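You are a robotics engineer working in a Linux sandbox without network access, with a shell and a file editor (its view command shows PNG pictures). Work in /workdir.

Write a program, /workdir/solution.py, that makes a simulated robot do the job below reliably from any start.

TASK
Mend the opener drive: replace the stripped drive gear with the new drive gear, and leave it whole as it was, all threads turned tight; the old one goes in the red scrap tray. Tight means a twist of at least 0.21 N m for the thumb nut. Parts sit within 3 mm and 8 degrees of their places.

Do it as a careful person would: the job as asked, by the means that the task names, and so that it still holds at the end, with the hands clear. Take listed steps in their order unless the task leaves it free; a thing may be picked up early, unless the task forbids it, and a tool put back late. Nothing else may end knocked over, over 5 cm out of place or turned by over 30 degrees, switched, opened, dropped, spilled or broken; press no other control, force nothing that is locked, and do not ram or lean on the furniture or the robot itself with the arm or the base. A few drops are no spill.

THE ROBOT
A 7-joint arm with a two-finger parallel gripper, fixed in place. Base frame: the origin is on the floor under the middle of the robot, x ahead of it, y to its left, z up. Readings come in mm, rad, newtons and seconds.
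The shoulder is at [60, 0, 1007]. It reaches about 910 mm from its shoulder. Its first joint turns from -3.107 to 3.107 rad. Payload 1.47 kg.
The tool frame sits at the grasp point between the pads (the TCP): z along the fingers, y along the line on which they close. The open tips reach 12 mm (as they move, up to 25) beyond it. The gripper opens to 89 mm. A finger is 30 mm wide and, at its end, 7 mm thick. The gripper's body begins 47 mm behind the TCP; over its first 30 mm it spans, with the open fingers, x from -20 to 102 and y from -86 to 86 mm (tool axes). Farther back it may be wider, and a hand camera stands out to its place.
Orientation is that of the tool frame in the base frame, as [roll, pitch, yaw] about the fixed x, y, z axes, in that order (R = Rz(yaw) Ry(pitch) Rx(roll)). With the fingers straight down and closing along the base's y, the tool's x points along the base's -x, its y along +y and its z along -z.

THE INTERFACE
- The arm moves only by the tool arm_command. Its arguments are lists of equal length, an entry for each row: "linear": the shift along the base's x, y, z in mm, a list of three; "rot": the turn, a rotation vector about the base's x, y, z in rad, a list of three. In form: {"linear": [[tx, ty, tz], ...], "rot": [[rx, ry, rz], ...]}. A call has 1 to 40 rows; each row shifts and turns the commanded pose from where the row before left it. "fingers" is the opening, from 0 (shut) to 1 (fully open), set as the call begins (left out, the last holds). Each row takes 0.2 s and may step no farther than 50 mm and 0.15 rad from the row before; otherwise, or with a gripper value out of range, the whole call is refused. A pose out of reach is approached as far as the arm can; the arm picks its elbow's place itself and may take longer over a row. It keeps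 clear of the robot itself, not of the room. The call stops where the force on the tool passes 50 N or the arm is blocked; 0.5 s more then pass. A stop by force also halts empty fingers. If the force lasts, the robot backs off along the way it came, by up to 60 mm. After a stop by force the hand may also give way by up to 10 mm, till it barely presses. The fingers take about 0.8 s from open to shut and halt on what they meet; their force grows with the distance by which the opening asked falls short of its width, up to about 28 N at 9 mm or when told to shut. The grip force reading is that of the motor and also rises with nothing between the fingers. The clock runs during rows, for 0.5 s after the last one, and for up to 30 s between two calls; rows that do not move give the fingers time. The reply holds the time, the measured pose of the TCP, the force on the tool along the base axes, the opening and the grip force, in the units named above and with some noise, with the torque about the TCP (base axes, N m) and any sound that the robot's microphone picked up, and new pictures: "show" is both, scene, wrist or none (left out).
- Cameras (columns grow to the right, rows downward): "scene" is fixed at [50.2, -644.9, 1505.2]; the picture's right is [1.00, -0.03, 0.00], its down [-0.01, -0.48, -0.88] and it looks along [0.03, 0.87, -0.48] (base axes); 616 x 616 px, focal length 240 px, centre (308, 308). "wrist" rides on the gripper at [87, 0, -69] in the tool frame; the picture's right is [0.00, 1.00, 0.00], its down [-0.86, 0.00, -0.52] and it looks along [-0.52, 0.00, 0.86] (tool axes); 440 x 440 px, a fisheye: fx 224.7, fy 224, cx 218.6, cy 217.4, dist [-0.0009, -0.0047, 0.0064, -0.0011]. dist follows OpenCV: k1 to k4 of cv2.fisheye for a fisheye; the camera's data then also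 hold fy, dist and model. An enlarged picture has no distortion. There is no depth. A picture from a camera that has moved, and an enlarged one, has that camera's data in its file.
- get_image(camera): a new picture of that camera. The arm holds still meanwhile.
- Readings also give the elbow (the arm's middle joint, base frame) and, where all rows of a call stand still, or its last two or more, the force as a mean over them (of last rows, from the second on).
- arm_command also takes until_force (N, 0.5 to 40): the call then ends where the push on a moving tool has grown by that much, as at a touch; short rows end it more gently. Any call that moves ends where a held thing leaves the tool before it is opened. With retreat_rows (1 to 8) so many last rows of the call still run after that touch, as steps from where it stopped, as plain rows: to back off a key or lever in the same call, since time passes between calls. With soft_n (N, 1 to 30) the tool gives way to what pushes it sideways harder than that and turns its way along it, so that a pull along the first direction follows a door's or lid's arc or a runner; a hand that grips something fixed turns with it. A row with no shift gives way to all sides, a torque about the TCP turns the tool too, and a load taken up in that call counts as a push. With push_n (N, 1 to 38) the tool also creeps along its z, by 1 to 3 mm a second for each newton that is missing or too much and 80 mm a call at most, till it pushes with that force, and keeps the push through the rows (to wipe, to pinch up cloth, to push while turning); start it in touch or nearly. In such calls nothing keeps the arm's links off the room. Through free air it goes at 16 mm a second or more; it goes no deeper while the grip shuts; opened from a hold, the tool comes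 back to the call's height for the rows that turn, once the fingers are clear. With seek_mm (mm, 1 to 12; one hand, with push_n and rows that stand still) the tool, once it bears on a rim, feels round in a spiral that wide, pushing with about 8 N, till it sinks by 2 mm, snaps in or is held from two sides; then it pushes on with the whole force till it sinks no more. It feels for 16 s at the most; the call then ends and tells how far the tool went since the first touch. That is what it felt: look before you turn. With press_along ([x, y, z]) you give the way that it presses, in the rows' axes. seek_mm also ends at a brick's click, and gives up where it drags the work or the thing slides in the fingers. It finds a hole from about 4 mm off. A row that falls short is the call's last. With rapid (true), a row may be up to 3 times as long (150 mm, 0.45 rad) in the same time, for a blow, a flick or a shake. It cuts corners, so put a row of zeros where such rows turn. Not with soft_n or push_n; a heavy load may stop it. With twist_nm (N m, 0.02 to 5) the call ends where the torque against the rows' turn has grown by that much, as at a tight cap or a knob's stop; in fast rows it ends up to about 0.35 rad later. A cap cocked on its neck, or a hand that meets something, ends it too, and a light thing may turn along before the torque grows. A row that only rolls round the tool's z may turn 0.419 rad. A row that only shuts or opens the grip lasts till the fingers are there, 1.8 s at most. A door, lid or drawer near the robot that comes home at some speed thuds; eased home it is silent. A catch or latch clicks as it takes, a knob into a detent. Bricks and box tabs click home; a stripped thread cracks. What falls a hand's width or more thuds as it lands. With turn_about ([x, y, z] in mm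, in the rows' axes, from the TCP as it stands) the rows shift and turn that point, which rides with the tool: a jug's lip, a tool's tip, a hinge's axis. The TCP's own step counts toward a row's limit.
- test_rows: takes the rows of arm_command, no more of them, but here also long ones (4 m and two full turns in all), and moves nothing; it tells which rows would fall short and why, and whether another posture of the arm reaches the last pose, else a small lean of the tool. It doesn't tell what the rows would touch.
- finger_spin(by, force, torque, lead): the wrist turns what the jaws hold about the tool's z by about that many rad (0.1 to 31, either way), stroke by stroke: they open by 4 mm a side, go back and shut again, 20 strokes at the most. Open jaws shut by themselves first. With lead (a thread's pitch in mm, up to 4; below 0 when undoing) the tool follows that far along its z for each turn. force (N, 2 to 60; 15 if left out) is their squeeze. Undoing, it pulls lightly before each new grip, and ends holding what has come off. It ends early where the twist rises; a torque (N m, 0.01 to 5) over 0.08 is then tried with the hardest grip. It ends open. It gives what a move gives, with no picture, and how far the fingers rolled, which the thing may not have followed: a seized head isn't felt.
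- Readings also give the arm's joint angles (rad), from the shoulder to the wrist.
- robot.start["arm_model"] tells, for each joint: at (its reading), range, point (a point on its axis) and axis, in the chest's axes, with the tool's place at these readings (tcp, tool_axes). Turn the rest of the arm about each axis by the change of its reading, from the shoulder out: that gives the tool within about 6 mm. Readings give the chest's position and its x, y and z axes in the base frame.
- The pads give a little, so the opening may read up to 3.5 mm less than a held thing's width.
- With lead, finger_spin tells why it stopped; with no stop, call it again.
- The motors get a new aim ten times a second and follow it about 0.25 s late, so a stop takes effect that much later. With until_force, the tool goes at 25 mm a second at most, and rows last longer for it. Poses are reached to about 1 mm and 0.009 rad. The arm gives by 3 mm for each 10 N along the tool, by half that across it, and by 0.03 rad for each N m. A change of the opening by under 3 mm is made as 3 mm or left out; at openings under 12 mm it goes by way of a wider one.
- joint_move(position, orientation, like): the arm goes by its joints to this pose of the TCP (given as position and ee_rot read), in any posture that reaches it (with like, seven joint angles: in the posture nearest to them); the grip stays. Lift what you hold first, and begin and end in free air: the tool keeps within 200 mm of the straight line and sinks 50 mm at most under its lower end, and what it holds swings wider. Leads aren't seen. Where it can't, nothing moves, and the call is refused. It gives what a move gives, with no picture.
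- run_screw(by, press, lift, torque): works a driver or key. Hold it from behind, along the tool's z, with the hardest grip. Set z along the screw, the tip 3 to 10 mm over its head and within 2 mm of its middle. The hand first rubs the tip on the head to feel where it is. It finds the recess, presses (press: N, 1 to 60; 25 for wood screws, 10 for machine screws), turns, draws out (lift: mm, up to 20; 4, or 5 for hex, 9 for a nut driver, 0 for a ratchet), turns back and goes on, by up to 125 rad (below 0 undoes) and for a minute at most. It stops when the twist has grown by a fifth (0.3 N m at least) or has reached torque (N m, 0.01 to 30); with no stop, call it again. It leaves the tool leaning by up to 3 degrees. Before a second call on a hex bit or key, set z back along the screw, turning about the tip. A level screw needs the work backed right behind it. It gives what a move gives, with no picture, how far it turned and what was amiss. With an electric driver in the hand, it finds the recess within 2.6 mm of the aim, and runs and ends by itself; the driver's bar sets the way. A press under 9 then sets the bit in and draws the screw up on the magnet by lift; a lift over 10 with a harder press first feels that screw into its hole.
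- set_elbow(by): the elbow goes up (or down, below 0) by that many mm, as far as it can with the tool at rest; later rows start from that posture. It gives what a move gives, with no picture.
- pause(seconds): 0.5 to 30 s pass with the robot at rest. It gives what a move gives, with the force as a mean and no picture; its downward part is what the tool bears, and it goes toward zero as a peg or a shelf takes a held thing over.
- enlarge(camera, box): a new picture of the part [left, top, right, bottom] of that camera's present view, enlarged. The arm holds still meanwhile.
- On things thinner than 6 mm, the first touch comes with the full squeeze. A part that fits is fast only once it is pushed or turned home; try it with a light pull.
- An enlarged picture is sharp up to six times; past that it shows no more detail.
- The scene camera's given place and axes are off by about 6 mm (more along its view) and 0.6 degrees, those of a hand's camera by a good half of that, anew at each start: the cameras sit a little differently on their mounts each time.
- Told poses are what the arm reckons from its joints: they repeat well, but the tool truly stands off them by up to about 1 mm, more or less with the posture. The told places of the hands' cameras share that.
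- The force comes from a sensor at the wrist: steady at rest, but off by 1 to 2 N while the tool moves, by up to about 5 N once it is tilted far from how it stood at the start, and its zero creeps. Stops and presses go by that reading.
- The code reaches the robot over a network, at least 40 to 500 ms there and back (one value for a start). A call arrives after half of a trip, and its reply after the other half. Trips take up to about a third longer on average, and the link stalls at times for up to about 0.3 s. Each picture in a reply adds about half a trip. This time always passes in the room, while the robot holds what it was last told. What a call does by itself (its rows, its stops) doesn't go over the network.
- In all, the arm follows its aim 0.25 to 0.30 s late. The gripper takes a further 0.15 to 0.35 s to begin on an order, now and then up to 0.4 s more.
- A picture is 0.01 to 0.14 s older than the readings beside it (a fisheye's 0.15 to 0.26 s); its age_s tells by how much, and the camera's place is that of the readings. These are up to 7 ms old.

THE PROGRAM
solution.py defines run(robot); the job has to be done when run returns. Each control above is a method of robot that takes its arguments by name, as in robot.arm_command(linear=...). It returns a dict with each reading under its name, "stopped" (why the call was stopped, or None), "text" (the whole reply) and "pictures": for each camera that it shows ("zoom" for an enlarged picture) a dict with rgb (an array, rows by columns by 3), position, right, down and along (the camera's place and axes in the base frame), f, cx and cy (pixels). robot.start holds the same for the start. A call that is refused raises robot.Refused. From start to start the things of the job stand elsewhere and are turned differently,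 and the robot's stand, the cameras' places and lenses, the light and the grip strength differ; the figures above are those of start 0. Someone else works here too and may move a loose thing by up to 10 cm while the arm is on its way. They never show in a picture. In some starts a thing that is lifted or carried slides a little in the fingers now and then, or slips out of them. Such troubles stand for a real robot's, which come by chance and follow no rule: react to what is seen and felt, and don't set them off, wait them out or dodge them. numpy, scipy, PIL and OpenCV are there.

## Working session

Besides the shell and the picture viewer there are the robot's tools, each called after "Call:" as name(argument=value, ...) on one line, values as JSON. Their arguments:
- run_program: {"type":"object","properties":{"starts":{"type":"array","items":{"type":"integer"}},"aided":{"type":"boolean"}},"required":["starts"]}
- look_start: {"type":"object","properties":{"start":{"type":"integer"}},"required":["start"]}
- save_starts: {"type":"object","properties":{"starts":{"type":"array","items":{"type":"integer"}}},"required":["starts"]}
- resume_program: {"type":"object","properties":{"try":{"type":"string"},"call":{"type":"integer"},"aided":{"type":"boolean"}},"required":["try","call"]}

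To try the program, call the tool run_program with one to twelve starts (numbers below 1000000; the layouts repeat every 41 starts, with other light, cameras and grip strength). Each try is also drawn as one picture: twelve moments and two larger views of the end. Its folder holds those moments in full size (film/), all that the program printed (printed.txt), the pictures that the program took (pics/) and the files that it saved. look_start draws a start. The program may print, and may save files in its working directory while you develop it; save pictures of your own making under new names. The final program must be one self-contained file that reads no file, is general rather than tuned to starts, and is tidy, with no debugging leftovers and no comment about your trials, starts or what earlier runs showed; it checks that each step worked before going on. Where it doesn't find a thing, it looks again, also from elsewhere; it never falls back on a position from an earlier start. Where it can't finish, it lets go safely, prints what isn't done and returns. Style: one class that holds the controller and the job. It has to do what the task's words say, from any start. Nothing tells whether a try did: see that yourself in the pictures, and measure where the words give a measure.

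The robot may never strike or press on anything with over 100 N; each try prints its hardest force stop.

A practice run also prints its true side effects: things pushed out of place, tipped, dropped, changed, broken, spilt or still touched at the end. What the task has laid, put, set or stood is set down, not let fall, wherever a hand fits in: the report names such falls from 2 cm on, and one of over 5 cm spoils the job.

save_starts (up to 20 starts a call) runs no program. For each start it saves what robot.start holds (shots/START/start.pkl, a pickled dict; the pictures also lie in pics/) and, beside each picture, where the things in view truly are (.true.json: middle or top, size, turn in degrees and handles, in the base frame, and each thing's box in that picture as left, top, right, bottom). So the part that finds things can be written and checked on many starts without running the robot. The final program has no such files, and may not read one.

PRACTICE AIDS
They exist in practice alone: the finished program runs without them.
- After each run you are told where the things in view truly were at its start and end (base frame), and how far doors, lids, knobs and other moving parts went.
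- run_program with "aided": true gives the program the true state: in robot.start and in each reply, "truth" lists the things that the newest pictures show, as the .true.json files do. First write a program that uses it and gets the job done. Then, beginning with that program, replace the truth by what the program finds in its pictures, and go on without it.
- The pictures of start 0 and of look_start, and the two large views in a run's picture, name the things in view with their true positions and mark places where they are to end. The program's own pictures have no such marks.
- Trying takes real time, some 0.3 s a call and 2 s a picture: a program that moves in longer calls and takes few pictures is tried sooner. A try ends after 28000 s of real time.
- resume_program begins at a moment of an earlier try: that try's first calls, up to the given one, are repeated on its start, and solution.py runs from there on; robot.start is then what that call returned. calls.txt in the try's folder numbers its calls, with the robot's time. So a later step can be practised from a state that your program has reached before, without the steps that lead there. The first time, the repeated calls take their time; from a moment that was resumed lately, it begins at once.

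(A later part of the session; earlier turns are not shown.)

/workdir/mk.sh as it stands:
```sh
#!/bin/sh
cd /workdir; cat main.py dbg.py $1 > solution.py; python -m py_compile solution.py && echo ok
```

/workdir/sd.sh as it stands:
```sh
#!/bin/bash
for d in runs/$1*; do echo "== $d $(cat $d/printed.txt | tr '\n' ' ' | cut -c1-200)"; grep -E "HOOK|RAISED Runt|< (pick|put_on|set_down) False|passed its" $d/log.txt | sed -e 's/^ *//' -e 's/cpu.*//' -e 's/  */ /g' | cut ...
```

```bash
cd /workdir; sed -n 860,1353p main.py
```

```text
        """Takes a picture and notes the loose things that it plainly shows elsewhere. Tells whether there are any."""
        view, moves = self.look(), False
        for name, last in list(self.places.items()):
            if name not in self.mounted and name != 'old':
                found = search(view, SHAPES[name], np.append(last.foot[:2], self.origin[2]), 120)
                if not any(place.score > 0.4 and np.linalg.norm(place.foot - last.foot) < 10 for place in found):
                    moves |= self.confirm(name, found, 0.7)
        return moves

    def on_shaft(self, name):
        """Looks for a part on the shaft, at its seat or higher. Gives its place, or None."""
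        shape, seat = SHAPES[name], self.seat(name)
        self.travel(self.origin, tool_axes(self.bearing), fingers=1.0)
        view = self.look(self.at(0, 0, (shape.seat + SHAFT_TIP) / 2 + 5), shape.radius + 12 + (SHAFT_TIP - shape.seat) / 4)
        tilts = span(0.1, 0.1)
        tried = grid([0], [0], np.arange(-2, SHAFT_TIP + 2 - shape.seat), tilts, tilts, [0])
        fit = best_fit(view, shape, lambda values: moved(shape, seat, values), tried, [0.4, 0.4, 5, 0.03, 0.03, 0.3], shape.rough + shape.exact[:1])
        return fit if fit.score > 0.85 * GOOD_FIT and np.linalg.norm((fit.foot - self.origin)[:2]) < 3 else None

    def measure_hold(self):
        """Measures how the part sits between the fingers. Tells whether it could be made out."""
        shape, hold = SHAPES[self.held], self.hold
        view = self.look(middle_of(shape, self.held_place()), min(shape.radius + 13, 50))
        under = averted(shape, self.held_place(), view.eye)
        if under:
            shape, hold = UNDERSIDES.get(self.held, shape), upturned(shape, hold)

        def pose_of(values):
            foot, axes = moved(shape, hold, values)
            return view.tcp + foot @ view.tool.T, view.tool @ axes

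        tried = grid(span(10, 1), [-hold.foot[1]], np.arange(-4, 11, 2), [0], span(0.42, 0.07), [0])
        slack = [8, 1, 8, 0.02, 0.3, 0.3 if shape.teeth else 0.02]
        fit = best_fit(view, shape, pose_of, tried, slack, shape.rough + shape.exact[:1])
        if fit.score > GOOD_FIT:
            hold = altered(hold, foot=view.tool.T @ (fit.foot - view.tcp), axes=view.tool.T @ fit.axes)
            self.hold = upturned(shape, hold) if under else hold
        return fit.score > GOOD_FIT

    # ------------------------------------------------------------ planning

    def obstacles(self, without, above):
        """Points on the upper sides of all that is known to stand higher than that."""
        bodies = [placed(SHAPES[name].body, place.foot, place.axes) for name, place in self.places.items() if name != without]
        points = np.vstack(bodies + self.taken + [placed(DRIVE.body, self.origin, turned(Z * self.bearing))])
        return points[points[:, 2] > above + 1.5]

    def awkwardness(self, tcps, heading, tool, width, obstacles):
        """What speaks against each of these poses: little room, reach, the wrist's turn, a camera far to the back."""
        room = hand_clearance(tcps, tool, width + FINGER_PLAY, obstacles)
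        back = (tcps + tool[:, 0] * 100 - self.origin) @ level(self.bearing + TAU / 4)
        lifted = tcps * [1, 1, 0] + Z * (self.origin[2] + CLEAR_HEIGHT + 35)
        swing = np.abs(wrist_angle(tcps, heading))
        possible = in_reach(tcps, tool) & in_reach(lifted, tool) & (swing < 2.85)
        if angles_of(tcps[0], tool)[1] < STEEP:
            possible &= (swing > 0.9) & (swing < 1.7) & (np.linalg.norm((tcps - SHOULDER)[:, :2], axis=1) > 450)
        return (np.maximum(10 - room, 0) + 4 * np.maximum(3 - room, 0) + 0.08 * np.maximum(back - 90, 0)
                + 15 * np.maximum(swing - 2.1, 0) + 1000 * ~possible)

    def grasp(self, name, place, heading, lean=0.0, aside=0.0):
        """The tool's pose that grips a part, with the fingers clear of its foot and that far aside from its
        middle; upside down, across its waist."""
        shape, up = SHAPES[name], place.axes[:, 2]
        reach = tip_reach(grip_width(shape, place))
        if overturned(shape, place):
            tool = tool_axes(heading, lean)
            if inverted(shape, place):
                middle = place.foot + up * shape.waist - tool[:, 0] * 17 * lean
            else:
                middle = place.foot + up * (shape.tips + 2.5) + tool[:, 0] * 15 * (up @ tool[:, 0])
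            room = middle[2] - lowest(shape, place) - 1 - 15 * abs(np.sin(lean))
            return middle - tool[:, 2] * (reach - min(room, 7)), tool
        tool = turned(np.cross(Z, up)) @ tool_axes(heading, lean)
        tips = place.foot + up * (shape.tips + 15 * abs(np.sin(lean))) + level(heading) * aside
        return tips - tool[:, 2] * reach, tool

    def plan_grasp(self, name):
        """The heading, lean and offset with which a loose part is best gripped."""
        shape, place = SHAPES[name], self.places[name]
        up, turning = place.axes[:, 2], overturned(shape, place)
        obstacles, options = self.obstacles(name, lowest(shape, place)), []
        liked_lean = INVERTED_LEAN if inverted(shape, place) else LYING_LEAN * turning
        if turning:
            liked = bearing_of(-up) if up[2] > -0.995 else self.bearing
        else:
            liked = self.bearing if name in ('old', 'new', 'nut') else bearing_of(place.axes[:, 0])
        for heading in liked + np.arange(0, TAU, TAU / 2 if name == 'bracket' else TAU / 32):
            if turning and abs(level(heading + TAU / 4) @ up) > 0.1:
                continue
            misses = sum(abs(wrap(heading - missed)) < 0.5 for missed in self.misses)
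            for lean, aside in grid((0, -0.12, 0.12, -0.24, 0.24, -0.35, 0.35), [0] if turning else span(10, 5)):
                tcp, tool = self.grasp(name, place, heading, lean, aside)
                cost = self.awkwardness(tcp[None], heading, tool, grip_width(shape, place), obstacles)[0]
                cost += 60 * abs(lean - liked_lean) + abs(wrap(heading - liked)) + 0.5 * abs(aside) + 8 * misses
                options.append((cost, heading, lean, aside))
        if min(options)[0] > 1000:
            raise RuntimeError(f'the {shape.label} lies out of reach')
        return min(options)[1:]

    def hold_pitch(self):
        """The tool's pitch at which the held part is upright."""
        return np.arctan2(-self.hold.axes[0, 2], -self.hold.axes[2, 2])

    def overhang(self, tool):
        """How far the held part or the fingers reach below the TCP with the tool turned that way."""
        part = lowest(SHAPES[self.held], Record(foot=tool @ self.hold.foot, axes=tool @ self.hold.axes))
        return max(-part, 15 * abs(tool[2, 0]) - tip_reach(self.hold.width) * tool[2, 2])

    def carrying(self, point, heading, pitch=None):
        """The tool's pose that stands the held part on a point (or on each of many); upright, or at that pitch."""
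        tool = tool_axes(heading, self.hold_pitch() if pitch is None else pitch)
        return point - tool @ self.hold.foot * [1, 1, 0] + Z * self.overhang(tool), tool

    def plan_rest(self):
        """The tool's pitch for setting the held part down, and the tilt at which that will come to rest: upright
        if the hand can turn it so far that it settles that way, else on its side, else upside down."""
        side = SHAPES[self.held].side
        for tilt, slack in ((0.0, 0.75), (side, 0.2), (-side, 0.2), (TAU / 2, TAU)):
            exact = wrap(self.hold_pitch() + tilt)
            pitch = np.clip(exact, STEEPEST, 0.42)
            if abs(pitch - exact) < slack:
                return pitch, tilt

    def crowding(self, name, feet, heading, obstacles, margin=0):
        """What speaks against a part's standing at each of these places: its neighbours and its distance from the drive."""
        x, y, _ = np.moveaxis(np.abs((obstacles - feet[:, None]) @ turned(Z * heading)), -1, 0)
        room = (np.maximum(x - 63, y - 18) if name == 'bracket' else np.hypot(x, y) - SHAPES[name].radius).min(1) - margin
        return 0.5 * np.maximum(26 - room, 0) + 10 * np.maximum(8 - room, 0) + 0.02 * np.linalg.norm(feet - self.at(-40, -60, 0), axis=1)

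    def bench_spots(self, margins):
        """Places on the bench before and beside the drive, well within its edges and by these margins more."""
        u, v = margins
        spots = grid(np.arange(-140, 206 - u, 7), np.arange(-145 + v, 41 - v, 7), [0])
        return placed(spots, self.origin, turned(Z * self.bearing))

    def plan_spot(self, in_tray):
        """Where, with which heading and at which pitch the held part is best set down."""
        name, width, options = self.held, self.hold.width, []
        pitch, tilt = self.plan_rest()
        margin = 20 if pitch < STEEP else 0
        obstacles = self.obstacles(name, self.origin[2] + TRAY_FLOOR * in_tray)
        if 'bracket' in self.mounted:
            feet = self.bench_spots((45, 0))
            kept = feet[np.argmin(self.crowding('bracket', feet, self.bearing, obstacles) + 0.05 * (feet @ -level(self.bearing)))]
            obstacles = np.vstack([obstacles, placed(SHAPES['bracket'].body, kept, turned(Z * self.bearing))])
        for turn in np.arange(-10, 3) * TAU / 16 if pitch < STEEP else (0.0, -TAU / 4, -TAU / 2):
            heading = self.bearing + turn
            if in_tray:
                feet = placed(grid(span(18, 6), span(18, 6), [TRAY_FLOOR]), self.places['tray'].foot, self.places['tray'].axes)
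            elif name == 'bracket':
                feet = self.bench_spots(45 * np.abs(level(turn)[:2]))
            else:
                feet = self.bench_spots((margin, margin))
            crowding = self.crowding(name, feet, heading, obstacles, margin)
            feet, crowding = feet[np.argsort(crowding)[:300]], np.sort(crowding)[:300]
            if tilt:
                again = heading + (tilt < 0) * TAU / 2
                tcps = feet + Z * 30 - level(again) * 20
                crowding += self.awkwardness(tcps, again, tool_axes(again, LYING_LEAN), width, obstacles)
            for lean in (0.0, -0.15, -0.3) if in_tray else (0.0,):
                tcps, tool = self.carrying(feet, heading, pitch + lean)
                costs = crowding + self.awkwardness(tcps, heading, tool, width, obstacles)
                costs += 60 * abs(lean) + 2 * abs(turn)
                options.append((costs.min(), feet[np.argmin(costs)], heading, pitch + lean))
        cost, foot, heading, pitch = min(options, key=lambda option: option[0])
        if cost > 1000:
            raise RuntimeError(f'there is no place within reach for the {SHAPES[name].label}')
        return foot, heading, pitch

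    def fitting_heading(self):
        """The heading, easy for the wrist, at which the held part is turned as it was on the drive."""
        if self.held == 'nut':
            return heading_for(self.origin, -WRIST_SWING)
        period = SHAPES[self.held].period
        heading = self.bearing - bearing_of((self.carrying(self.origin, 0.0)[1] @ self.hold.axes)[:, 0])
        headings = heading + period * np.array(sorted(range(-8, 9), key=abs))
        return headings[np.argmax(np.abs(wrist_angle(self.origin, headings)) < 2.1)]

    # ------------------------------------------------------------ handling

    def take_hold(self, name):
        """Notes that the part is now in the hand, where the jaws have centred it."""
        place = self.places.pop(name)
        self.mounted.discard(name)
        self.held = name
        self.hold = Record(foot=self.tool.T @ (place.foot - self.tcp) * [1, 0, 1], axes=self.tool.T @ place.axes,
                           width=grip_width(SHAPES[name], place))

    def held_place(self):
        return Record(foot=self.tcp + self.tool @ self.hold.foot, axes=self.tool @ self.hold.axes)

    def held_height(self):
        return self.held_place().foot[2] - self.origin[2]

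    def release(self):
        self.places[self.held] = self.held_place()
        self.open_jaws(self.hold.width + FINGER_PLAY)
        self.rise(step=20)

    def approach(self, name):
        """Brings the open hand over a loose part and measures it from there. Gives the grasp, or None."""
        for _ in range(3):
            last, (heading, lean, aside) = self.places[name], self.plan_grasp(name)
            tcp, tool = self.grasp(name, last, heading, lean, aside)
            self.travel(tcp, tool, fingers=(grip_width(SHAPES[name], last) + FINGER_PLAY) / FULL_OPENING)
            self.go(tcp + Z * 50, tool, step=20)
            place = self.inspect(name, last)
            if place is None:
                break
            self.note(name, place)
            up = place.axes[:, 2]
            if up @ last.axes[:, 2] > 0.97 and overturned(SHAPES[name], place) == overturned(SHAPES[name], last):
                if name == 'bracket' or abs(up[2]) < 0.9:
                    heading += wrap(bearing_of(place.axes[:, 0] if name == 'bracket' else up) - heading, TAU / 2)
                return heading, lean, aside
        return None

    def pick(self, name):
        """Grips a part, on the shaft or wherever it was just seen, and lifts it. Tells whether it is in the hand."""
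        loose = name not in self.mounted
        if name == 'nut' and not loose:
            return self.unscrew()
        grasp = self.approach(name) if loose else [bearing_of(self.places[name].axes[:, 0])]
        if grasp is None:
            return False
        tcp, tool = self.grasp(name, self.places[name], *grasp)
        width = grip_width(SHAPES[name], self.places[name])
        if not loose:
            self.travel(tcp, tool, fingers=(width + FINGER_PLAY) / FULL_OPENING)
        if self.go(tcp, tool, step=5, until_force=8) and self.tcp[2] > tcp[2] + 2.5 or not self.close_jaws(width):
            self.misses.append(grasp[0])
            return False
        self.misses = []
        self.take_hold(name)
        self.rise(step=6)
        return True

    def set_down(self, in_tray=False):
        """Sets the held part on a free spot of the bench, or in the tray. Tells whether it is left upright."""
        name, shape = self.held, SHAPES[self.held]
        foot, heading, pitch = self.plan_spot(in_tray)
        for _ in range(6):
            self.travel(*self.carrying(foot, heading, max(pitch, STEEP)))
            if not self.notice_moves():
                if pitch < STEEP:
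                    self.travel(*self.carrying(foot, heading, pitch))
                self.go(*self.carrying(foot + Z * 50, heading, pitch), step=15)
                touched = self.go(*self.carrying(foot + Z * 12, heading, pitch), step=5, until_force=6)
                if (touched or self.feel(-20, 3, step=1.5)) and self.tcp[2] - self.overhang(self.tool) < foot[2] + 7:
                    _, tilt = self.plan_rest()
                    rest = resting(shape, foot, tool_axes(heading, self.hold_pitch() + tilt) @ self.hold.axes)
                    self.release()
                    self.places[name] = rest
                    if pitch < STEEP:
                        self.travel(self.aim, tool_axes(self.heading))
                    return not tilt
                self.taken.append(foot + slab(40, 40, 40))
            foot, heading, pitch = self.plan_spot(in_tray)
        raise RuntimeError(f'no free place was found for the {shape.label}')

    def slide_on(self, seat):
        """Lowers the held part along the shaft to that height, easing it free where it binds. Tells whether it got there."""
        free = self.force
        for attempt in range(9):
            self.feel(seat - 3 - self.held_height(), 10 + attempt)
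            if self.held_height() > seat + 1.4:
                self.measure_hold()
            if self.held_height() < seat + 1.4:
                return True
            if self.held_height() > SHAFT_TIP - 0.5:
                return False
            self.shift(Z * 2.5)
            push = (self.force - free) * [1, 1, 0]
            on_pin = self.held == 'new' and self.held_height() < seat + 11
            if np.linalg.norm(push) > 1.5:
                self.shift(0.7 * push / np.linalg.norm(push))
            elif not on_pin:
                self.shift(level(2.4 * attempt) * (0.8 + 0.1 * attempt))
            if on_pin:
                self.swing(0.08 * attempt * (-1) ** attempt)
        return False

    def line_up(self):
        """Brings the held part just over the shaft's tip. Tells whether it sits well enough in the hand for that."""
        hover = self.at(0, 0, CLEAR_HEIGHT)
        self.travel(*self.carrying(hover, self.fitting_heading()))
        if not self.measure_hold() or abs(self.hold_pitch()) > 0.2:
            return False
        self.go(*self.carrying(hover - Z * 5, self.fitting_heading()), step=8)
        for _ in range(2):
            error = (self.origin - self.held_place().foot) * [1, 1, 0]
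            if np.abs(error).max() > 0.6:
                self.shift(error * (np.abs(error) > 0.6))
        return True

    def put_on(self):
        """Puts the held part on the shaft. Tells whether it is seated, the nut whether it is tight."""
        name, shape = self.held, SHAPES[self.held]
        for _ in range(3):
            if not self.line_up():
                break
            if self.start_nut() if name == 'nut' else self.slide_on(shape.seat):
                tight = self.screw_on() if name == 'nut' else self.release()
                self.mounted.add(name)
                place = self.on_shaft(name)
                seated = place is None or place.foot[2] < self.seat(name).foot[2] + 2.2
                self.places[name] = self.seat(name) if seated else place
                return seated and (tight or name != 'nut')
            self.rise(step=6)
            if abs(self.hold_pitch()) > 0.2:
                break
        self.set_down()
        return False

    def comes_off(self, idle):
        """Pulls lightly at the held nut, from a hand that is already 1.3 mm up. Tells whether it is off the thread."""
        self.shift(Z * 1.5, wait=2)
        if self.force[2] - idle[2] > -2.5 and not self.feel(6, 6):
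            return True
        self.shift(-Z * 1.5)
        return False

    def start_nut(self):
        """Sets the held nut on the shaft's tip and gives it a first stroke. Tells whether it has caught the thread."""
        shape, idle = SHAPES['nut'], self.force
        if not self.slide_on(shape.seat + THREAD_LENGTH):
            return False
        if self.held_height() < shape.seat + THREAD_LENGTH - 1.5 and not self.feel(-3, 6):
            self.hold = upturned(shape, self.hold)  # only the right way up does it meet the thread
            return False
        self.shift(Z * (self.tcp[2] - 1.2 - self.aim[2]))
        self.swing(self.wrist - WRIST_SWING, -2 * WRIST_SWING * THREAD_PITCH / TAU, twist_nm=0.13)
        self.shift(Z * (self.tcp[2] + 1.3 - self.aim[2]))
        return not self.comes_off(idle)

    def regrip_nut(self, height, wrist):
        """Opens, turns the wrist to that angle and grips the nut, whose foot is at that height, squarely."""
        shape = SHAPES['nut']
        self.open_jaws(shape.width + FINGER_PLAY)
        self.roll(self.wrist - wrist, step=0.4)
        self.settle()
        self.go(*self.grasp('nut', Record(foot=self.at(0, 0, height), axes=np.eye(3)), angles_of(self.aim, self.aim_tool)[0]), step=6)
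        idle = self.reply
        if not self.close_jaws(shape.width):
            raise InterruptedError
        return idle

    def unscrew(self):
        """Turns the nut off, stroke by stroke under a light pull, and lifts it. Tells whether it came off."""
        shape = SHAPES['nut']
        height = self.places['nut'].foot[2] - self.origin[2]
        self.travel(self.origin, tool_axes(heading_for(self.origin, WRIST_SWING)), fingers=1.0)
        for _ in range(18):
            idle = self.regrip_nut(height, WRIST_SWING)
            self.places['nut'] = Record(foot=self.at(0, 0, height), axes=np.eye(3))
            self.take_hold('nut')
            self.shift(Z * 1.3)
            angle = self.wrist + WRIST_SWING
            self.roll(angle, angle * THREAD_PITCH / TAU)
            height = min(height + angle * THREAD_PITCH / TAU, shape.seat + THREAD_LENGTH + 0.5)
            if self.comes_off(idle['force']):
                self.rise(step=5)
                return True
            self.shift(-Z * 1.3)
        self.mounted.add('nut')
        self.release()
        return False

    def screw_on(self):
        """Runs the started nut down and tightens it. Tells whether it became tight."""
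        shape, tight = SHAPES['nut'], False
        height = shape.seat + THREAD_LENGTH - 2 * WRIST_SWING * THREAD_PITCH / TAU
        for _ in range(18):
            idle = self.regrip_nut(height, -WRIST_SWING)
            self.shift(-Z * 1.2)
            start, angle = self.heading, self.wrist - WRIST_SWING
            stopped = self.roll(angle, angle * THREAD_PITCH / TAU, step=0.2, twist_nm=0.13)
            height = max(height - (start - self.heading) * THREAD_PITCH / TAU, shape.seat)
            if stopped and self.tighten(idle['torque'][2]):
                tight = True
                break
            self.shift(Z * 1.2)
        self.open_jaws(shape.width + FINGER_PLAY)
        self.rise()
        return tight

    def tighten(self, zero):
        """Turns on in small steps, reading the twist at rest. Tells whether it got high enough."""
        twists = []
        while len(twists) < 20 and self.wrist < WRIST_SWING + 0.6:
            self.roll(-0.03, wait=2)
            twists.append(self.reply['torque'][2] - zero)
            if twists[-1] > TWIST_AIM:
                return True
        return np.sum(np.array(twists) > TWIST_ENOUGH) >= 2

    def recover(self, name):
        """Finds a part that has left the fingers: on the shaft, or wherever it fell."""
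        if self.held:
            self.places[name] = self.held_place()
        near_shaft = np.linalg.norm((self.tcp - self.origin)[:2]) < 25
        self.open_jaws(SHAPES[name].width + FINGER_PLAY)
        self.pause(2.0)
        self.mounted.discard(name)
        self.places.setdefault(name, self.seat(name))
        place = self.on_shaft(name) if near_shaft else None
        if place is None:
            self.locate(name, fallen=True)
        else:
            self.places[name] = place
            self.mounted.add(name)

    # ------------------------------------------------------------ the job

    def on_bench(self, name):
        place = self.places[name]
        return abs(place.foot[2] - self.origin[2]) < 3 and tilt_of(place.axes) < 0.06

    def scrap(self):
        """Stands the held gear in the tray. Tells whether it is then seen to be in it."""
        self.set_down(in_tray=True)
        self.locate('tray')
        tray = self.places['tray']
        if not self.sight('old', tray.foot, 90):
            self.locate('old')
        return np.abs((self.places['old'].foot - tray.foot) @ tray.axes)[:2].max() < 40

    def bring(self, name, deliver):
        """Picks a part, rights it if need be, and delivers it or else parks it on the bench. Tries again where
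        that fails or the part slips."""
        known = False
        for _ in range(12):
            try:
                if name not in self.mounted and not known:
                    self.locate(name, fallen=True)
                known = False
                if not self.pick(name):
                    if name in self.mounted:
                        raise InterruptedError
                    continue
                self.measure_hold()
                if deliver and abs(self.hold_pitch()) < 0.2:
                    if deliver():
                        return
                elif not self.set_down():
                    known = True
                elif not deliver:
                    return
            except InterruptedError:
                self.recover(name)
                known = True
                if not deliver and self.on_bench(name):
                    return
        raise RuntimeError(f'the {SHAPES[name].label} could not be brought to its place')

    def steps(self):
        """The job, as (what it is, what does it, its arguments)."""
        return ([('find the drive', self.find_drive, ())]
                + [(f'find the {SHAPES[name].label}', self.locate, (name,)) for name in ('new', 'tray')]
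                + [(f'take off the {SHAPES[name].label}', self.bring, (name, None)) for name in STACK[:-1]]
                + [('look at the scrap tray', self.locate, ('tray',)), ('scrap the stripped gear', self.bring, ('old', self.scrap))]
                + [(f'fit the {SHAPES[name].label}', self.bring, (name, self.put_on)) for name in ('new',) + STACK[-2::-1]])

    def withdraw(self):
        """Sets down what is still held and takes the open hand clear."""
        try:
            if self.held:
                self.set_down()
        except (RuntimeError, InterruptedError):
            if self.held and self.reply['grip_width'] > 10:
                self.feel(-max(self.held_height(), 0) - 5, 4, step=4)
            self.open_jaws(FULL_OPENING)
        if self.places:
            self.travel(self.at(0, -90, SURVEY_HEIGHT), tool_axes(self.bearing), fingers=1.0)

    def mend(self):
        steps = self.steps()
        try:
            while steps:
                _, action, arguments = steps[0]
                action(*arguments)
                steps.pop(0)
        except (RuntimeError, self.robot.Refused) as trouble:
            print(f'Stopped: {trouble}. Not done: {", ".join(step[0] for step in steps)}.')
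        else:
            print('The drive is mended and the stripped gear is in the scrap tray.')
        try:
            self.withdraw()
        except (RuntimeError, InterruptedError, self.robot.Refused):
            print('The hand could not be taken all the way clear.')


def run(robot):
    Mechanic(robot).mend()
```

```bash
cd /workdir; cat dbg.py; cat h_drop.py; cat an.py; ./mk.sh
```

```text
# ======== practice-only logging (never part of the final program) ========
import pickle as _pk, time as _tm, traceback as _tb
np.set_printoptions(precision=2, suppress=True, linewidth=220)
_N = {'nut':'thumb nut','limit':'limit gear','bracket':'shaft bracket','bush':'bronze bushing','old':'stripped drive gear','new':'new drive gear','tray':'red scrap tray'}
_D, _T, _stack = [], {}, []
def _f(v):
    if isinstance(v, Record) and hasattr(v, 'foot'):
        return 'P(%s yaw %.1f tilt %.1f sc %.2f)' % (v.foot, np.degrees(bearing_of(v.axes[:, 0])), np.degrees(tilt_of(v.axes)), getattr(v, 'score', -1))
    if isinstance(v, Record): return 'view%d' % getattr(v, 'k', -1)
    if isinstance(v, (tuple, list)): return '(' + ', '.join(_f(x) for x in v) + ')'
    if isinstance(v, np.ndarray): return str(v) if v.size < 7 else 'M'
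    if isinstance(v, float): return '%.2f' % v
    if isinstance(v, dict): return 'dict'
    if callable(v): return v.__name__
    return str(v)
def _true(name):
    t = _T.get(_N[name])
    if not t: return None
    return t
_L = []
def _log(*a): _L.append('  ' * len(_stack) + ' '.join(str(x) for x in a))
class _Robot:
    def __init__(s, r):
        s.r, s.start, s.Refused, s.n, s.t = r, r.start, r.Refused, 0, 0
        s.note(r.start)
    def note(s, r):
        s.t = r.get('time_s', s.t)
        for t in r.get('truth') or []: _T[t['name']] = t
    def __getattr__(s, k):
        def f(**kw):
            s.n += 1
            r = getattr(s.r, k)(**kw); s.note(r)
            if k == 'set_elbow': _log('. elbow', r['position'], r['joint angles'])
            if k in ('arm_command', 'joint_move'):
                tot = np.sum(kw['linear'], 0) if 'linear' in kw else kw['position']
                ex = {a: b for a, b in kw.items() if a not in ('linear', 'rot', 'position', 'orientation', 'like')}
                _log('.', s.n, 't%.0f' % s.t, np.array(tot), np.sum(kw.get('rot', [[0]]), 0), _f(tuple(ex.items())), '->', r['position'], 'F', r['force'], 'T', r['torque'][2], 'w', r['grip_width'], 'q7', r['joint angles'][6], 'q3', r['joint angles'][2], ('J %s' % r['joint angles'] if abs(abs(r['ee_rot'][0]) - 3.14) + abs(r['ee_rot'][1]) > 0.5 else ''), (r['stopped'] or '')[:90], [x for x in r['text'].split('\n') if x.split(':')[0] not in ('time_s','position','ee_rot','force','mean force','torque','grip_width','finger_force','joint angles','elbow','chest position','chest axes',"joints allow a turn about the tool's z of") and not x.startswith('stopped')] or '')
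            return r
        return f
def _wrap(name):
    g = getattr(Mechanic, name)
    def f(self, *a, **kw):
        _log('>', name, _f(a), kw or '', 't%.0f' % self.robot.t, 'call', self.robot.n); _stack.append(name); c = _tm.process_time()
        try: r = g(self, *a, **kw)
        except BaseException as e:
            _stack.pop(); _log('<', name, 'RAISED', repr(e)); raise
        _stack.pop(); ex = ''
        part = a[0] if a and isinstance(a[0], str) else self.held
        if name in ('inspect', 'on_shaft', 'measure_hold', 'sight') and part and _true(part):
            t = _true(part); p = self.held_place() if name == 'measure_hold' else self.places.get(part) if name == 'sight' else r
            if p is not None:
                ex = 'ERR %s yaw %.1f tilt %.1f vs %s' % (p.foot + p.axes[:, 2] * SHAPES[part].height / 2 - t['centre'], np.degrees(wrap(bearing_of(p.axes[:, 0]) - np.radians(t['yaw']), SHAPES[part].period)), np.degrees(tilt_of(p.axes)), t['tilt'])
            else: ex = 'TRUE %s tilt %s' % (t['centre'], t['tilt'])
        if name == 'measure_hold': ex += ' hold ' + _f(self.hold) + ' pitch %.3f' % self.hold_pitch()
        if name == 'calibrate': ex = 'mount %s %s origin %s %.2f' % (self.mount[:3], self.mount[3:] * 1000, self.origin, np.degrees(self.bearing)) + (' TRUE %s %s' % (_true('bracket')['centre'], _true('bracket')['yaw']) if _true('bracket') else '')
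        _log('<', name, _f(r), ex, 'cpu %.1f' % (_tm.process_time() - c))
        return r
    f.__name__ = name
    setattr(Mechanic, name, f)
for _n in 'sight_lying approach plan_rest find_drive drive_in calibrate inspect sight locate notice_moves on_shaft measure_hold plan_grasp plan_spot pick set_down slide_on put_on unscrew screw_on tighten recover scrap bring withdraw'.split():
    if hasattr(Mechanic, _n): _wrap(_n)
_look = Mechanic.look
def _look2(self, *a, **kw):
    v = _look(self, *a, **kw); v.k = len(_D)
    _D.append(dict(tag='%d_%s_%s' % (v.k, _stack[-1] if _stack else '', self.held or ''), pic=v.lens, pos=self.reply['position'], rot=self.reply['ee_rot'], w=self.reply['grip_width'], truth=dict(_T), stack=list(_stack), mount=self.mount, origin=self.origin, bearing=self.bearing, held=self.held, hold=self.hold, places=dict(self.places), mounted=set(self.mounted)))
    _log('* view', v.k); return v
Mechanic.look = _look2
_best, _search = best_fit, search
def best_fit(*a):
    r = _best(*a); _log('~ fit', _f(r)); return r
def search(*a):
    r = _search(*a); _log('~ search', getattr(a[1], 'label', 'drive'), _f(r)); return r
def run(robot):
    r = _Robot(robot); m = Mechanic(r)
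    try:
        if 'HOOK' in globals(): HOOK(m)
        m.mend()
    except Exception: _tb.print_exc(); print(_tb.format_exc())
    finally:
        _pk.dump(_D, open('data.pkl', 'wb')); open('log.txt', 'w').write('\n'.join(_L)); print('END t', r.t, 'calls', r.n, 'views', len(_D))


def HOOK(m):
    rng = np.random.default_rng(int(m.robot.start['pictures']['wrist']['rgb'].astype(int).sum()))
    glide, state = m.glide, dict(drops=0, seen=set())
    def dropping(tcp, tool, step, **options):
        way = tcp - m.aim
        key = (m.held, 'old' in m.mounted)
        if m.held and np.linalg.norm(way[:2]) > 60 and key not in state['seen'] and abs(m.hold_pitch()) < 0.3:
            state['seen'].add(key)
            if rng.random() < 0.4:
                f = rng.uniform(0, 0.8)
                a, b = angles_of(m.aim, m.aim_tool), angles_of(tcp, tool)
                glide(m.aim + way * f, tool_axes(*(a + (b - a) * f)), step)
                _log('HOOK drop', m.held, (m.tcp - m.origin) @ turned(Z * m.bearing))
                glide(tcp, tool, step, fingers=(m.hold.width + 8) / 89)
                raise InterruptedError
        return glide(tcp, tool, step, **options)
    m.glide = dropping
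    rec = m.recover
    def recover(name):
        try: rec(name)
        finally:
            t, p = _true(name), m.places.get(name)
            _log('HOOK landed', name, 'est', (middle_of(SHAPES[name], p) - m.origin) @ turned(Z * m.bearing), 'tilt %.0f' % np.degrees(tilt_of(p.axes)), 'true', t and (t['centre'] - m.origin) @ turned(Z * m.bearing), t and t['tilt'])
    m.recover = recover
import os
import sys,re,glob
import numpy as np
for r in sorted(sum([glob.glob('runs/'+a) for a in sys.argv[1:]],[])):
    L=(open(r+'/log.txt').read()+'\n' if os.path.exists(r+'/log.txt') else '').__add__(open(r+'/printed.txt').read()).split('\n'); print('=====',r,[l for l in L if l.startswith(('END','Stopped','Traceback','The hand'))])
    ctx='';n=None
    for i,l in enumerate(L):
        s=l.strip(); why=None
        if s.startswith('> bring'): ctx=s[8:].split(')')[0]
        if s.startswith('> slide_on'): n=i
        if s.startswith('< slide_on') and i-n>2: why='slide %d calls'%(i-n-1)
        if 'RAISED' in s or re.match(r'< (inspect|on_shaft) None|< (pick|put_on|sight|measure_hold|scrap|unscrew|screw_on|tighten|calibrate|drive_in|slide_on) False|< notice_moves True',s): why=why or '!'
        m=re.search(r'ERR \[([^\]]*)\] yaw (\S+) tilt (\S+) vs (\S+)',s)
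        if m:
            e=np.array(m.group(1).split(),float)
            if (np.abs(e).max()>2.3 and not s.startswith('< sight')) or np.abs(e).max()>9 or abs(float(m.group(3))-float(m.group(4)))>2.5 or float(m.group(4))>2: why='err'
        m=re.search(r'sc (\S+)\)',s)
        if m and s.startswith(('< inspect','< on_shaft')) and float(m.group(1))<0.68: why='low'
        if s.startswith('~ fit') and L[i+1].strip().startswith('< measure_hold') and float(m.group(1))<0.68: why='lowhold'
        if s.startswith('< plan_grasp') and not re.search(r', -?0\.00\)',s): why='lean'
        if s.startswith('< plan_spot') and not re.search(r', -?0\.00\)',s): why='lean'
        if s.startswith('. ') and s.endswith("']") or s.endswith('"]'): why='text'; s=s[:14]+s[s.index('q7'):]
        if s.startswith('. '):
            m=re.search(r' F \[([^\]]*)\]',s)
            if m and np.linalg.norm(np.array(m.group(1).split(','),float))>14: why='force'
        if s.startswith('< calibrate'): why='cal'
        if why: print('  %4d %-8s %-16s %s'%(i+1,why,ctx,s[:200]))
ok
```

Call:
run_program(starts=[26,27,28,29,30,55,56,59], aided=true)

```text
start 26: the program ran to its end; ended at 685 s after 433 calls; force stops 0; side effects: none; picture: runs/028_start26/film.png
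truly, at the start (base frame, mm): new drive gear middle [577.0, 295.0, 758.0], turned 81.0 degrees; shaft bracket middle [417.0, 361.0, 830.0], turned -45.0 degrees; limit gear middle [417.0, 361.0, 844.0], turned -45.0 degrees; thumb nut middle [417.0, 361.0, 858.0], turned -45.0 degrees; stripped drive gear middle [417.0, 361.0, 804.0], turned -45.0 degrees; scrap top [308.0, 529.0, 744.0], turned -22.0 degrees
truly, at the end (base frame, mm): new drive gear middle [417.0, 361.0, 804.0], turned -46.0 degrees; shaft bracket middle [417.0, 361.0, 830.0], turned -45.0 degrees; limit gear middle [417.0, 361.0, 844.0], turned -46.0 degrees; thumb nut middle [417.0, 361.0, 858.0], turned 45.0 degrees; stripped drive gear middle [311.0, 527.0, 762.0], turned -45.0 degrees; scrap top [308.0, 529.0, 744.0], turned -22.0 degrees; red scrap tray middle [308.0, 529.0, 755.0], turned -22.0 degrees; leaflet middle [556.0, 596.0, 873.0], turned -53.0 degrees
The drive is mended and the stripped gear is in the scrap tray.
END t 684.6 calls 433 views 59

start 27: the program ran to its end; ended at 755 s after 463 calls; force stops 0; side effects: none; picture: runs/028_start27/film.png
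truly, at the start (base frame, mm): new drive gear middle [347.0, 421.0, 758.0], turned -57.0 degrees; shaft bracket middle [382.0, 537.0, 830.0], turned -45.0 degrees; limit gear middle [382.0, 537.0, 844.0], turned -45.0 degrees; thumb nut middle [382.0, 537.0, 858.0], turned -45.0 degrees; stripped drive gear middle [382.0, 537.0, 804.0], turned -45.0 degrees; scrap top [178.0, 641.0, 744.0], turned -74.0 degrees; red scrap tray middle [178.0, 641.0, 755.0], turned -74.0 degrees
truly, at the end (base frame, mm): new drive gear middle [381.0, 537.0, 804.0], turned 134.0 degrees; shaft bracket middle [382.0, 538.0, 830.0], turned -46.0 degrees; limit gear middle [382.0, 538.0, 844.0], turned -49.0 degrees; thumb nut middle [382.0, 537.0, 858.0], turned 179.0 degrees; stripped drive gear middle [181.0, 639.0, 762.0], turned -45.0 degrees; scrap top [178.0, 641.0, 744.0], turned -74.0 degrees; red scrap tray middle [178.0, 641.0, 755.0], turned -74.0 degrees
The drive is mended and the stripped gear is in the scrap tray.
END t 754.8 calls 463 views 59

start 28: the program ran to its end; ended at 777 s after 488 calls; force stops 0; side effects: none; picture: runs/028_start28/film.png
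truly, at the start (base frame, mm): new drive gear middle [389.0, 277.0, 758.0], turned 126.0 degrees; shaft bracket middle [311.0, 467.0, 830.0], turned -45.0 degrees; limit gear middle [311.0, 467.0, 844.0], turned -45.0 degrees; thumb nut middle [311.0, 467.0, 858.0], turned -45.0 degrees; stripped drive gear middle [311.0, 467.0, 804.0], turned -45.0 degrees; scrap top [170.0, 637.0, 744.0], turned -18.0 degrees; red scrap tray middle [170.0, 637.0, 755.0], turned -18.0 degrees
truly, at the end (base frame, mm): new drive gear middle [311.0, 467.0, 804.0], turned -45.0 degrees; shaft bracket middle [311.0, 467.0, 830.0], turned -46.0 degrees; limit gear middle [311.0, 467.0, 844.0], turned -47.0 degrees; thumb nut middle [311.0, 467.0, 858.0], turned -64.0 degrees; stripped drive gear middle [169.0, 638.0, 762.0], turned -44.0 degrees; scrap top [170.0, 637.0, 744.0], turned -18.0 degrees; red scrap tray middle [170.0, 637.0, 755.0], turned -18.0 degrees
The drive is mended and the stripped gear is in the scrap tray.
END t 777.2 calls 488 views 69

start 29: the program ran to its end; ended at 631 s after 427 calls; force stops 0; side effects: none; picture: runs/028_start29/film.png
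truly, at the start (base frame, mm): new drive gear middle [370.0, 397.0, 758.0], turned -162.0 degrees; shaft bracket middle [311.0, 537.0, 830.0], turned -45.0 degrees; limit gear middle [311.0, 537.0, 844.0], turned -45.0 degrees; thumb nut middle [311.0, 537.0, 858.0], turned -45.0 degrees; stripped drive gear middle [311.0, 537.0, 804.0], turned -45.0 degrees; scrap top [121.0, 634.0, 744.0], turned -50.0 degrees
truly, at the end (base frame, mm): new drive gear middle [311.0, 537.0, 804.0], turned 131.0 degrees; shaft bracket middle [311.0, 538.0, 830.0], turned -45.0 degrees; limit gear middle [311.0, 538.0, 844.0], turned -46.0 degrees; thumb nut middle [311.0, 537.0, 858.0], turned -38.0 degrees; stripped drive gear middle [119.0, 635.0, 762.0], turned -45.0 degrees; scrap top [121.0, 634.0, 744.0], turned -50.0 degrees; red scrap tray middle [121.0, 634.0, 755.0], turned -50.0 degrees; leaflet middle [525.0, 773.0, 873.0], turned -66.0 degrees
The drive is mended and the stripped gear is in the scrap tray.
END t 631.3 calls 427 views 58

start 30: the program ran to its end; ended at 648 s after 437 calls; force stops 0; side effects: none; picture: runs/028_start30/film.png
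truly, at the start (base frame, mm): new drive gear middle [327.0, 301.0, 758.0], turned -174.0 degrees; shaft bracket middle [346.0, 431.0, 830.0], turned -45.0 degrees; limit gear middle [346.0, 431.0, 844.0], turned -45.0 degrees; thumb nut middle [346.0, 431.0, 858.0], turned -45.0 degrees; stripped drive gear middle [346.0, 431.0, 804.0], turned -45.0 degrees; scrap top [140.0, 562.0, 744.0], turned -51.0 degrees
truly, at the end (base frame, mm): new drive gear middle [347.0, 432.0, 804.0], turned 135.0 degrees; shaft bracket middle [347.0, 432.0, 830.0], turned -45.0 degrees; limit gear middle [347.0, 432.0, 844.0], turned -48.0 degrees; thumb nut middle [346.0, 431.0, 858.0], turned 35.0 degrees; stripped drive gear middle [141.0, 563.0, 762.0], turned -45.0 degrees; scrap top [140.0, 562.0, 744.0], turned -51.0 degrees; red scrap tray middle [140.0, 562.0, 755.0], turned -51.0 degrees
The drive is mended and the stripped gear is in the scrap tray.
END t 648.3 calls 437 views 58

start 55: the program ran to its end; ended at 829 s after 476 calls; force stops 0; side effects: none; picture: runs/028_start55/film.png
truly, at the start (base frame, mm): new drive gear middle [565.0, 423.0, 758.0], turned -25.0 degrees; shaft bracket middle [417.0, 502.0, 830.0], turned -45.0 degrees; limit gear middle [417.0, 502.0, 844.0], turned -45.0 degrees; thumb nut middle [417.0, 502.0, 858.0], turned -45.0 degrees; stripped drive gear middle [417.0, 502.0, 804.0], turned -45.0 degrees; scrap top [292.0, 685.0, 744.0], turned -6.0 degrees; seed fence middle [6.0, 749.0, 763.0], turned -45.0 degrees; seed fence middle [36.0, 779.0, 763.0], turned -45.0 degrees
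truly, at the end (base frame, mm): new drive gear middle [417.0, 503.0, 804.0], turned 134.0 degrees; shaft bracket middle [417.0, 502.0, 830.0], turned -46.0 degrees; limit gear middle [417.0, 502.0, 844.0], turned -49.0 degrees; thumb nut middle [417.0, 502.0, 858.0], turned -176.0 degrees; stripped drive gear middle [303.0, 676.0, 762.0], turned -45.0 degrees; scrap top [292.0, 685.0, 744.0], turned -6.0 degrees; red scrap tray middle [292.0, 685.0, 755.0], turned -6.0 degrees; leaflet middle [645.0, 731.0, 873.0], turned -57.0 degrees
The drive is mended and the stripped gear is in the scrap tray.
END t 828.8 calls 476 views 59

start 56: the program ran to its end; ended at 818 s after 463 calls; force stops 0; side effects: none; picture: runs/028_start56/film.png
truly, at the start (base frame, mm): new drive gear middle [539.0, -145.0, 758.0], turned 8.0 degrees; shaft bracket middle [650.0, -40.0, 830.0], turned -90.0 degrees; limit gear middle [650.0, -40.0, 844.0], turned -90.0 degrees; thumb nut middle [650.0, -40.0, 858.0], turned -90.0 degrees; stripped drive gear middle [650.0, -40.0, 804.0], turned -90.0 degrees; scrap top [627.0, 168.0, 744.0], turned -98.0 degrees; red scrap tray middle [627.0, 168.0, 755.0], turned -98.0 degrees
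truly, at the end (base frame, mm): new drive gear middle [651.0, -40.0, 804.0], turned -90.0 degrees; shaft bracket middle [650.0, -40.0, 830.0], turned -90.0 degrees; limit gear middle [650.0, -39.0, 844.0], turned -94.0 degrees; thumb nut middle [650.0, -40.0, 858.0], turned 146.0 degrees; stripped drive gear middle [625.0, 170.0, 762.0], turned -90.0 degrees; scrap top [627.0, 168.0, 744.0], turned -98.0 degrees; red scrap tray middle [627.0, 168.0, 755.0], turned -98.0 degrees; leaflet middle [870.0, 20.0, 873.0], turned -105.0 degrees
The drive is mended and the stripped gear is in the scrap tray.
END t 818.2 calls 463 views 63

start 59: the program ran to its end; ended at 684 s after 433 calls; force stops 0; side effects: none; picture: runs/028_start59/film.png
truly, at the start (base frame, mm): new drive gear middle [558.0, -92.0, 758.0], turned -54.0 degrees; shaft bracket middle [600.0, 60.0, 830.0], turned -90.0 degrees; limit gear middle [600.0, 60.0, 844.0], turned -90.0 degrees; thumb nut middle [600.0, 60.0, 858.0], turned -90.0 degrees; stripped drive gear middle [600.0, 60.0, 804.0], turned -90.0 degrees; scrap top [578.0, 289.0, 744.0], turned -111.0 degrees; seed fence middle [484.0, 525.0, 763.0], turned -90.0 degrees; feeder perch middle [573.0, 525.0, 771.0], turned -90.0 degrees; seed fence middle [526.0, 525.0, 763.0], turned -90.0 degrees; red scrap tray middle [578.0, 289.0, 755.0], turned -111.0 degrees; feeder perch middle [615.0, 525.0, 771.0], turned -90.0 degrees
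truly, at the end (base frame, mm): new drive gear middle [600.0, 61.0, 804.0], turned -90.0 degrees; shaft bracket middle [600.0, 61.0, 830.0], turned -90.0 degrees; limit gear middle [600.0, 61.0, 844.0], turned -92.0 degrees; thumb nut middle [600.0, 60.0, 858.0], turned -32.0 degrees; stripped drive gear middle [580.0, 291.0, 762.0], turned -90.0 degrees; scrap top [578.0, 289.0, 744.0], turned -111.0 degrees; red scrap tray middle [578.0, 289.0, 755.0], turned -111.0 degrees
The drive is mended and the stripped gear is in the scrap tray.
END t 684.1 calls 433 views 59
```

```bash
cd /workdir; ./sd.sh 028; python an.py '028*' | grep -v " lean " | cut -c1-220
```

```text
== runs/028_start26 The drive is mended and the stripped gear is in the scrap tray. END t 684.6 calls 433 views 59 

== runs/028_start27 The drive is mended and the stripped gear is in the scrap tray. END t 754.8 calls 463 views 59 

== runs/028_start28 The drive is mended and the stripped gear is in the scrap tray. END t 777.2 calls 488 views 69 

== runs/028_start29 The drive is mended and the stripped gear is in the scrap tray. END t 631.3 calls 427 views 58 

== runs/028_start30 The drive is mended and the stripped gear is in the scrap tray. END t 648.3 calls 437 views 58 

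== runs/028_start55 The drive is mended and the stripped gear is in the scrap tray. END t 828.8 calls 476 views 59 

== runs/028_start56 The drive is mended and the stripped gear is in the scrap tray. END t 818.2 calls 463 views 63 
 1 < pick False 
== runs/028_start59 The drive is mended and the stripped gear is in the scrap tray. END t 684.1 calls 433 views 59 

===== runs/028_start26 ['END t 684.6 calls 433 views 59']
    33 cal                       < calibrate True mount [4.84 0.57 0.65] [ 1.66  5.39 -0.24] origin [417.87 360.69 740.49] -44.98 TRUE [417.0, 361.0, 830.0] -45.0 cpu 0.4
    51 !                         < sight False TRUE [308.0, 529.0, 755.0] tilt 0 cpu 0.2
   397 slide 2 calls (new, put_on     < slide_on True  cpu 0.0
   404 low      (new, put_on     < on_shaft P([417.92 360.77 787.01] yaw -46.1 tilt 0.2 sc 0.66) ERR [0.99 0.76 1.01] yaw -0.1 tilt 0.2 vs 0 cpu 0.1
   466 low      (bush, put_on    < on_shaft P([418.45 360.85 823.14] yaw -15.0 tilt 1.1 sc 0.66) ERR [ 0.35 -0.07  1.14] yaw 8.5 tilt 1.1 vs 0 cpu 0.1
===== runs/028_start27 ['END t 754.8 calls 463 views 59']
    36 cal                       < calibrate True mount [ 0.21 -2.89  0.53] [ 8.76  2.81 -7.42] origin [381.61 537.   740.32] -44.81 TRUE [382.0, 537.0, 830.0] -45.0 cpu 0.4
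   287 !        (bush, None      < inspect None TRUE [446.0, 393.0, 745.0] tilt 0 cpu 0.2
   406 slide 2 calls (new, put_on     < slide_on True  cpu 0.0
   596 low      (limit, put_on   < on_shaft P([381.68 537.28 836.41] yaw -45.0 tilt 0.3 sc 0.65) ERR [-0.31 -0.76  0.41] yaw -0.0 tilt 0.3 vs 0 cpu 0.1
===== runs/028_start28 ['END t 777.2 calls 488 views 69']
    34 cal                       < calibrate True mount [ 1.15  1.81 -1.11] [-0.64 -0.07 -6.17] origin [311.39 466.42 740.31] -44.88 TRUE [311.0, 467.0, 830.0] -45.0 cpu 0.3
    44 !                         < inspect None TRUE [389.0, 277.0, 758.0] tilt 0 cpu 0.2
    48 !                         < inspect None TRUE [389.0, 277.0, 758.0] tilt 0 cpu 0.2
    52 !                         < inspect None TRUE [389.0, 277.0, 758.0] tilt 0 cpu 0.2
    53 !                         < sight False TRUE [389.0, 277.0, 758.0] tilt 0 cpu 0.9
   173 err      (nut, None       < measure_hold True ERR [ 0.73 -0.1   0.45] yaw -0.2 tilt 5.8 vs 6 hold P([ 1.51  0.48 28.12] yaw -52.7 tilt 174.0 sc -1.00) pitch 0.104 cpu 0.2
   186 !        (nut, None       < notice_moves True  cpu 0.2
   331 !        (old, scrap      < pick RAISED InterruptedError()
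   340 low      (old, scrap      < on_shaft P([311.24 465.86 786.69] yaw -45.2 tilt 0.8 sc 0.51) ERR [ 0.12 -0.92  0.69] yaw -0.2 tilt 0.8 vs 0 cpu 0.1
   370 !        (old, scrap      < inspect None TRUE [193.0, 428.0, 746.0] tilt 0 cpu 0.2
   374 !        (old, scrap      < inspect None TRUE [193.0, 428.0, 746.0] tilt 0 cpu 0.2
   436 !        (new, put_on     < pick RAISED InterruptedError()
   485 slide 2 calls (new, put_on     < slide_on True  cpu 0.0
===== runs/028_start29 ['END t 631.3 calls 427 views 58']
    32 cal                       < calibrate True mount [ 2.61 -1.21 -3.15] [ 2.65 -1.6   2.54] origin [311.34 537.41 740.16] -44.84 TRUE [311.0, 537.0, 830.0] -45.0 cpu 0.3
   393 slide 2 calls (new, put_on     < slide_on True  cpu 0.0
   571 low      (limit, put_on   < on_shaft P([311.32 537.54 836.  ] yaw -44.5 tilt 0.3 sc 0.62) ERR [ 0.34 -0.49  0.  ] yaw 0.5 tilt 0.3 vs 0 cpu 0.1
===== runs/028_start30 ['END t 648.3 calls 437 views 58']
    32 cal                       < calibrate True mount [ 0.97 -0.29  1.16] [ 1.37 -1.14 -8.  ] origin [346.5  431.53 739.84] -44.75 TRUE [346.0, 431.0, 830.0] -45.0 cpu 0.4
   394 slide 2 calls (new, put_on     < slide_on True  cpu 0.0
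   463 low      (bush, put_on    < on_shaft P([347.   431.7  821.74] yaw -29.1 tilt 0.9 sc 0.63) ERR [-0.1  -0.24 -0.26] yaw -6.6 tilt 0.9 vs 0 cpu 0.2
===== runs/028_start55 ['END t 828.8 calls 476 views 59']
    33 cal                       < calibrate True mount [-3.49  2.15  5.75] [ 4.79  3.62 -1.28] origin [417.03 502.3  739.93] -44.79 TRUE [417.0, 502.0, 830.0] -45.0 cpu 0.4
    53 !                         < sight False TRUE [292.0, 685.0, 755.0] tilt 0 cpu 1.0
   411 slide 2 calls (new, put_on     < slide_on True  cpu 0.0
===== runs/028_start56 ['END t 818.2 calls 463 views 63']
    34 cal                       < calibrate True mount [ 0.28  0.45 -2.29] [ 5.99  0.83 -1.02] origin [649.68 -39.5  739.46] -89.92 TRUE [650.0, -40.0, 830.0] -90.0 cpu 0.4
   179 !        (nut, None       < notice_moves True  cpu 0.3
   281 text     (bush, None      . 198 t328 [  q7 -1.866 q3 0.152  stopped in row 9: the held thing left the tool; the commanded pose is now the measured one ['heard: thud']
   282 !        (bush, None      < set_down RAISED InterruptedError()
   400 !        (new, put_on     < pick False  cpu 0.5
   445 slide 2 calls (new, put_on     < slide_on True  cpu 0.0
   629 low      (limit, put_on   < on_shaft P([650.23 -39.38 835.33] yaw -90.2 tilt 0.2 sc 0.67) ERR [ 0.21 -0.4  -0.67] yaw -0.2 tilt 0.2 vs 0 cpu 0.1
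===== runs/028_start59 ['END t 684.1 calls 433 views 59']
    34 cal                       < calibrate True mount [0.56 1.96 0.55] [ 6.49  1.14 -1.73] origin [599.88  60.3  740.64] -89.74 TRUE [600.0, 60.0, 830.0] -90.0 cpu 0.4
    54 !                         < sight False TRUE [578.0, 289.0, 755.0] tilt 0 cpu 0.9
   396 slide 2 calls (new, put_on     < slide_on True  cpu 0.0
   466 low      (bush, put_on    < on_shaft P([599.96  60.04 822.16] yaw -78.0 tilt 1.0 sc 0.67) ERR [-0.03 -0.84  0.16] yaw -10.5 tilt 1.0 vs 0 cpu 0.1
```

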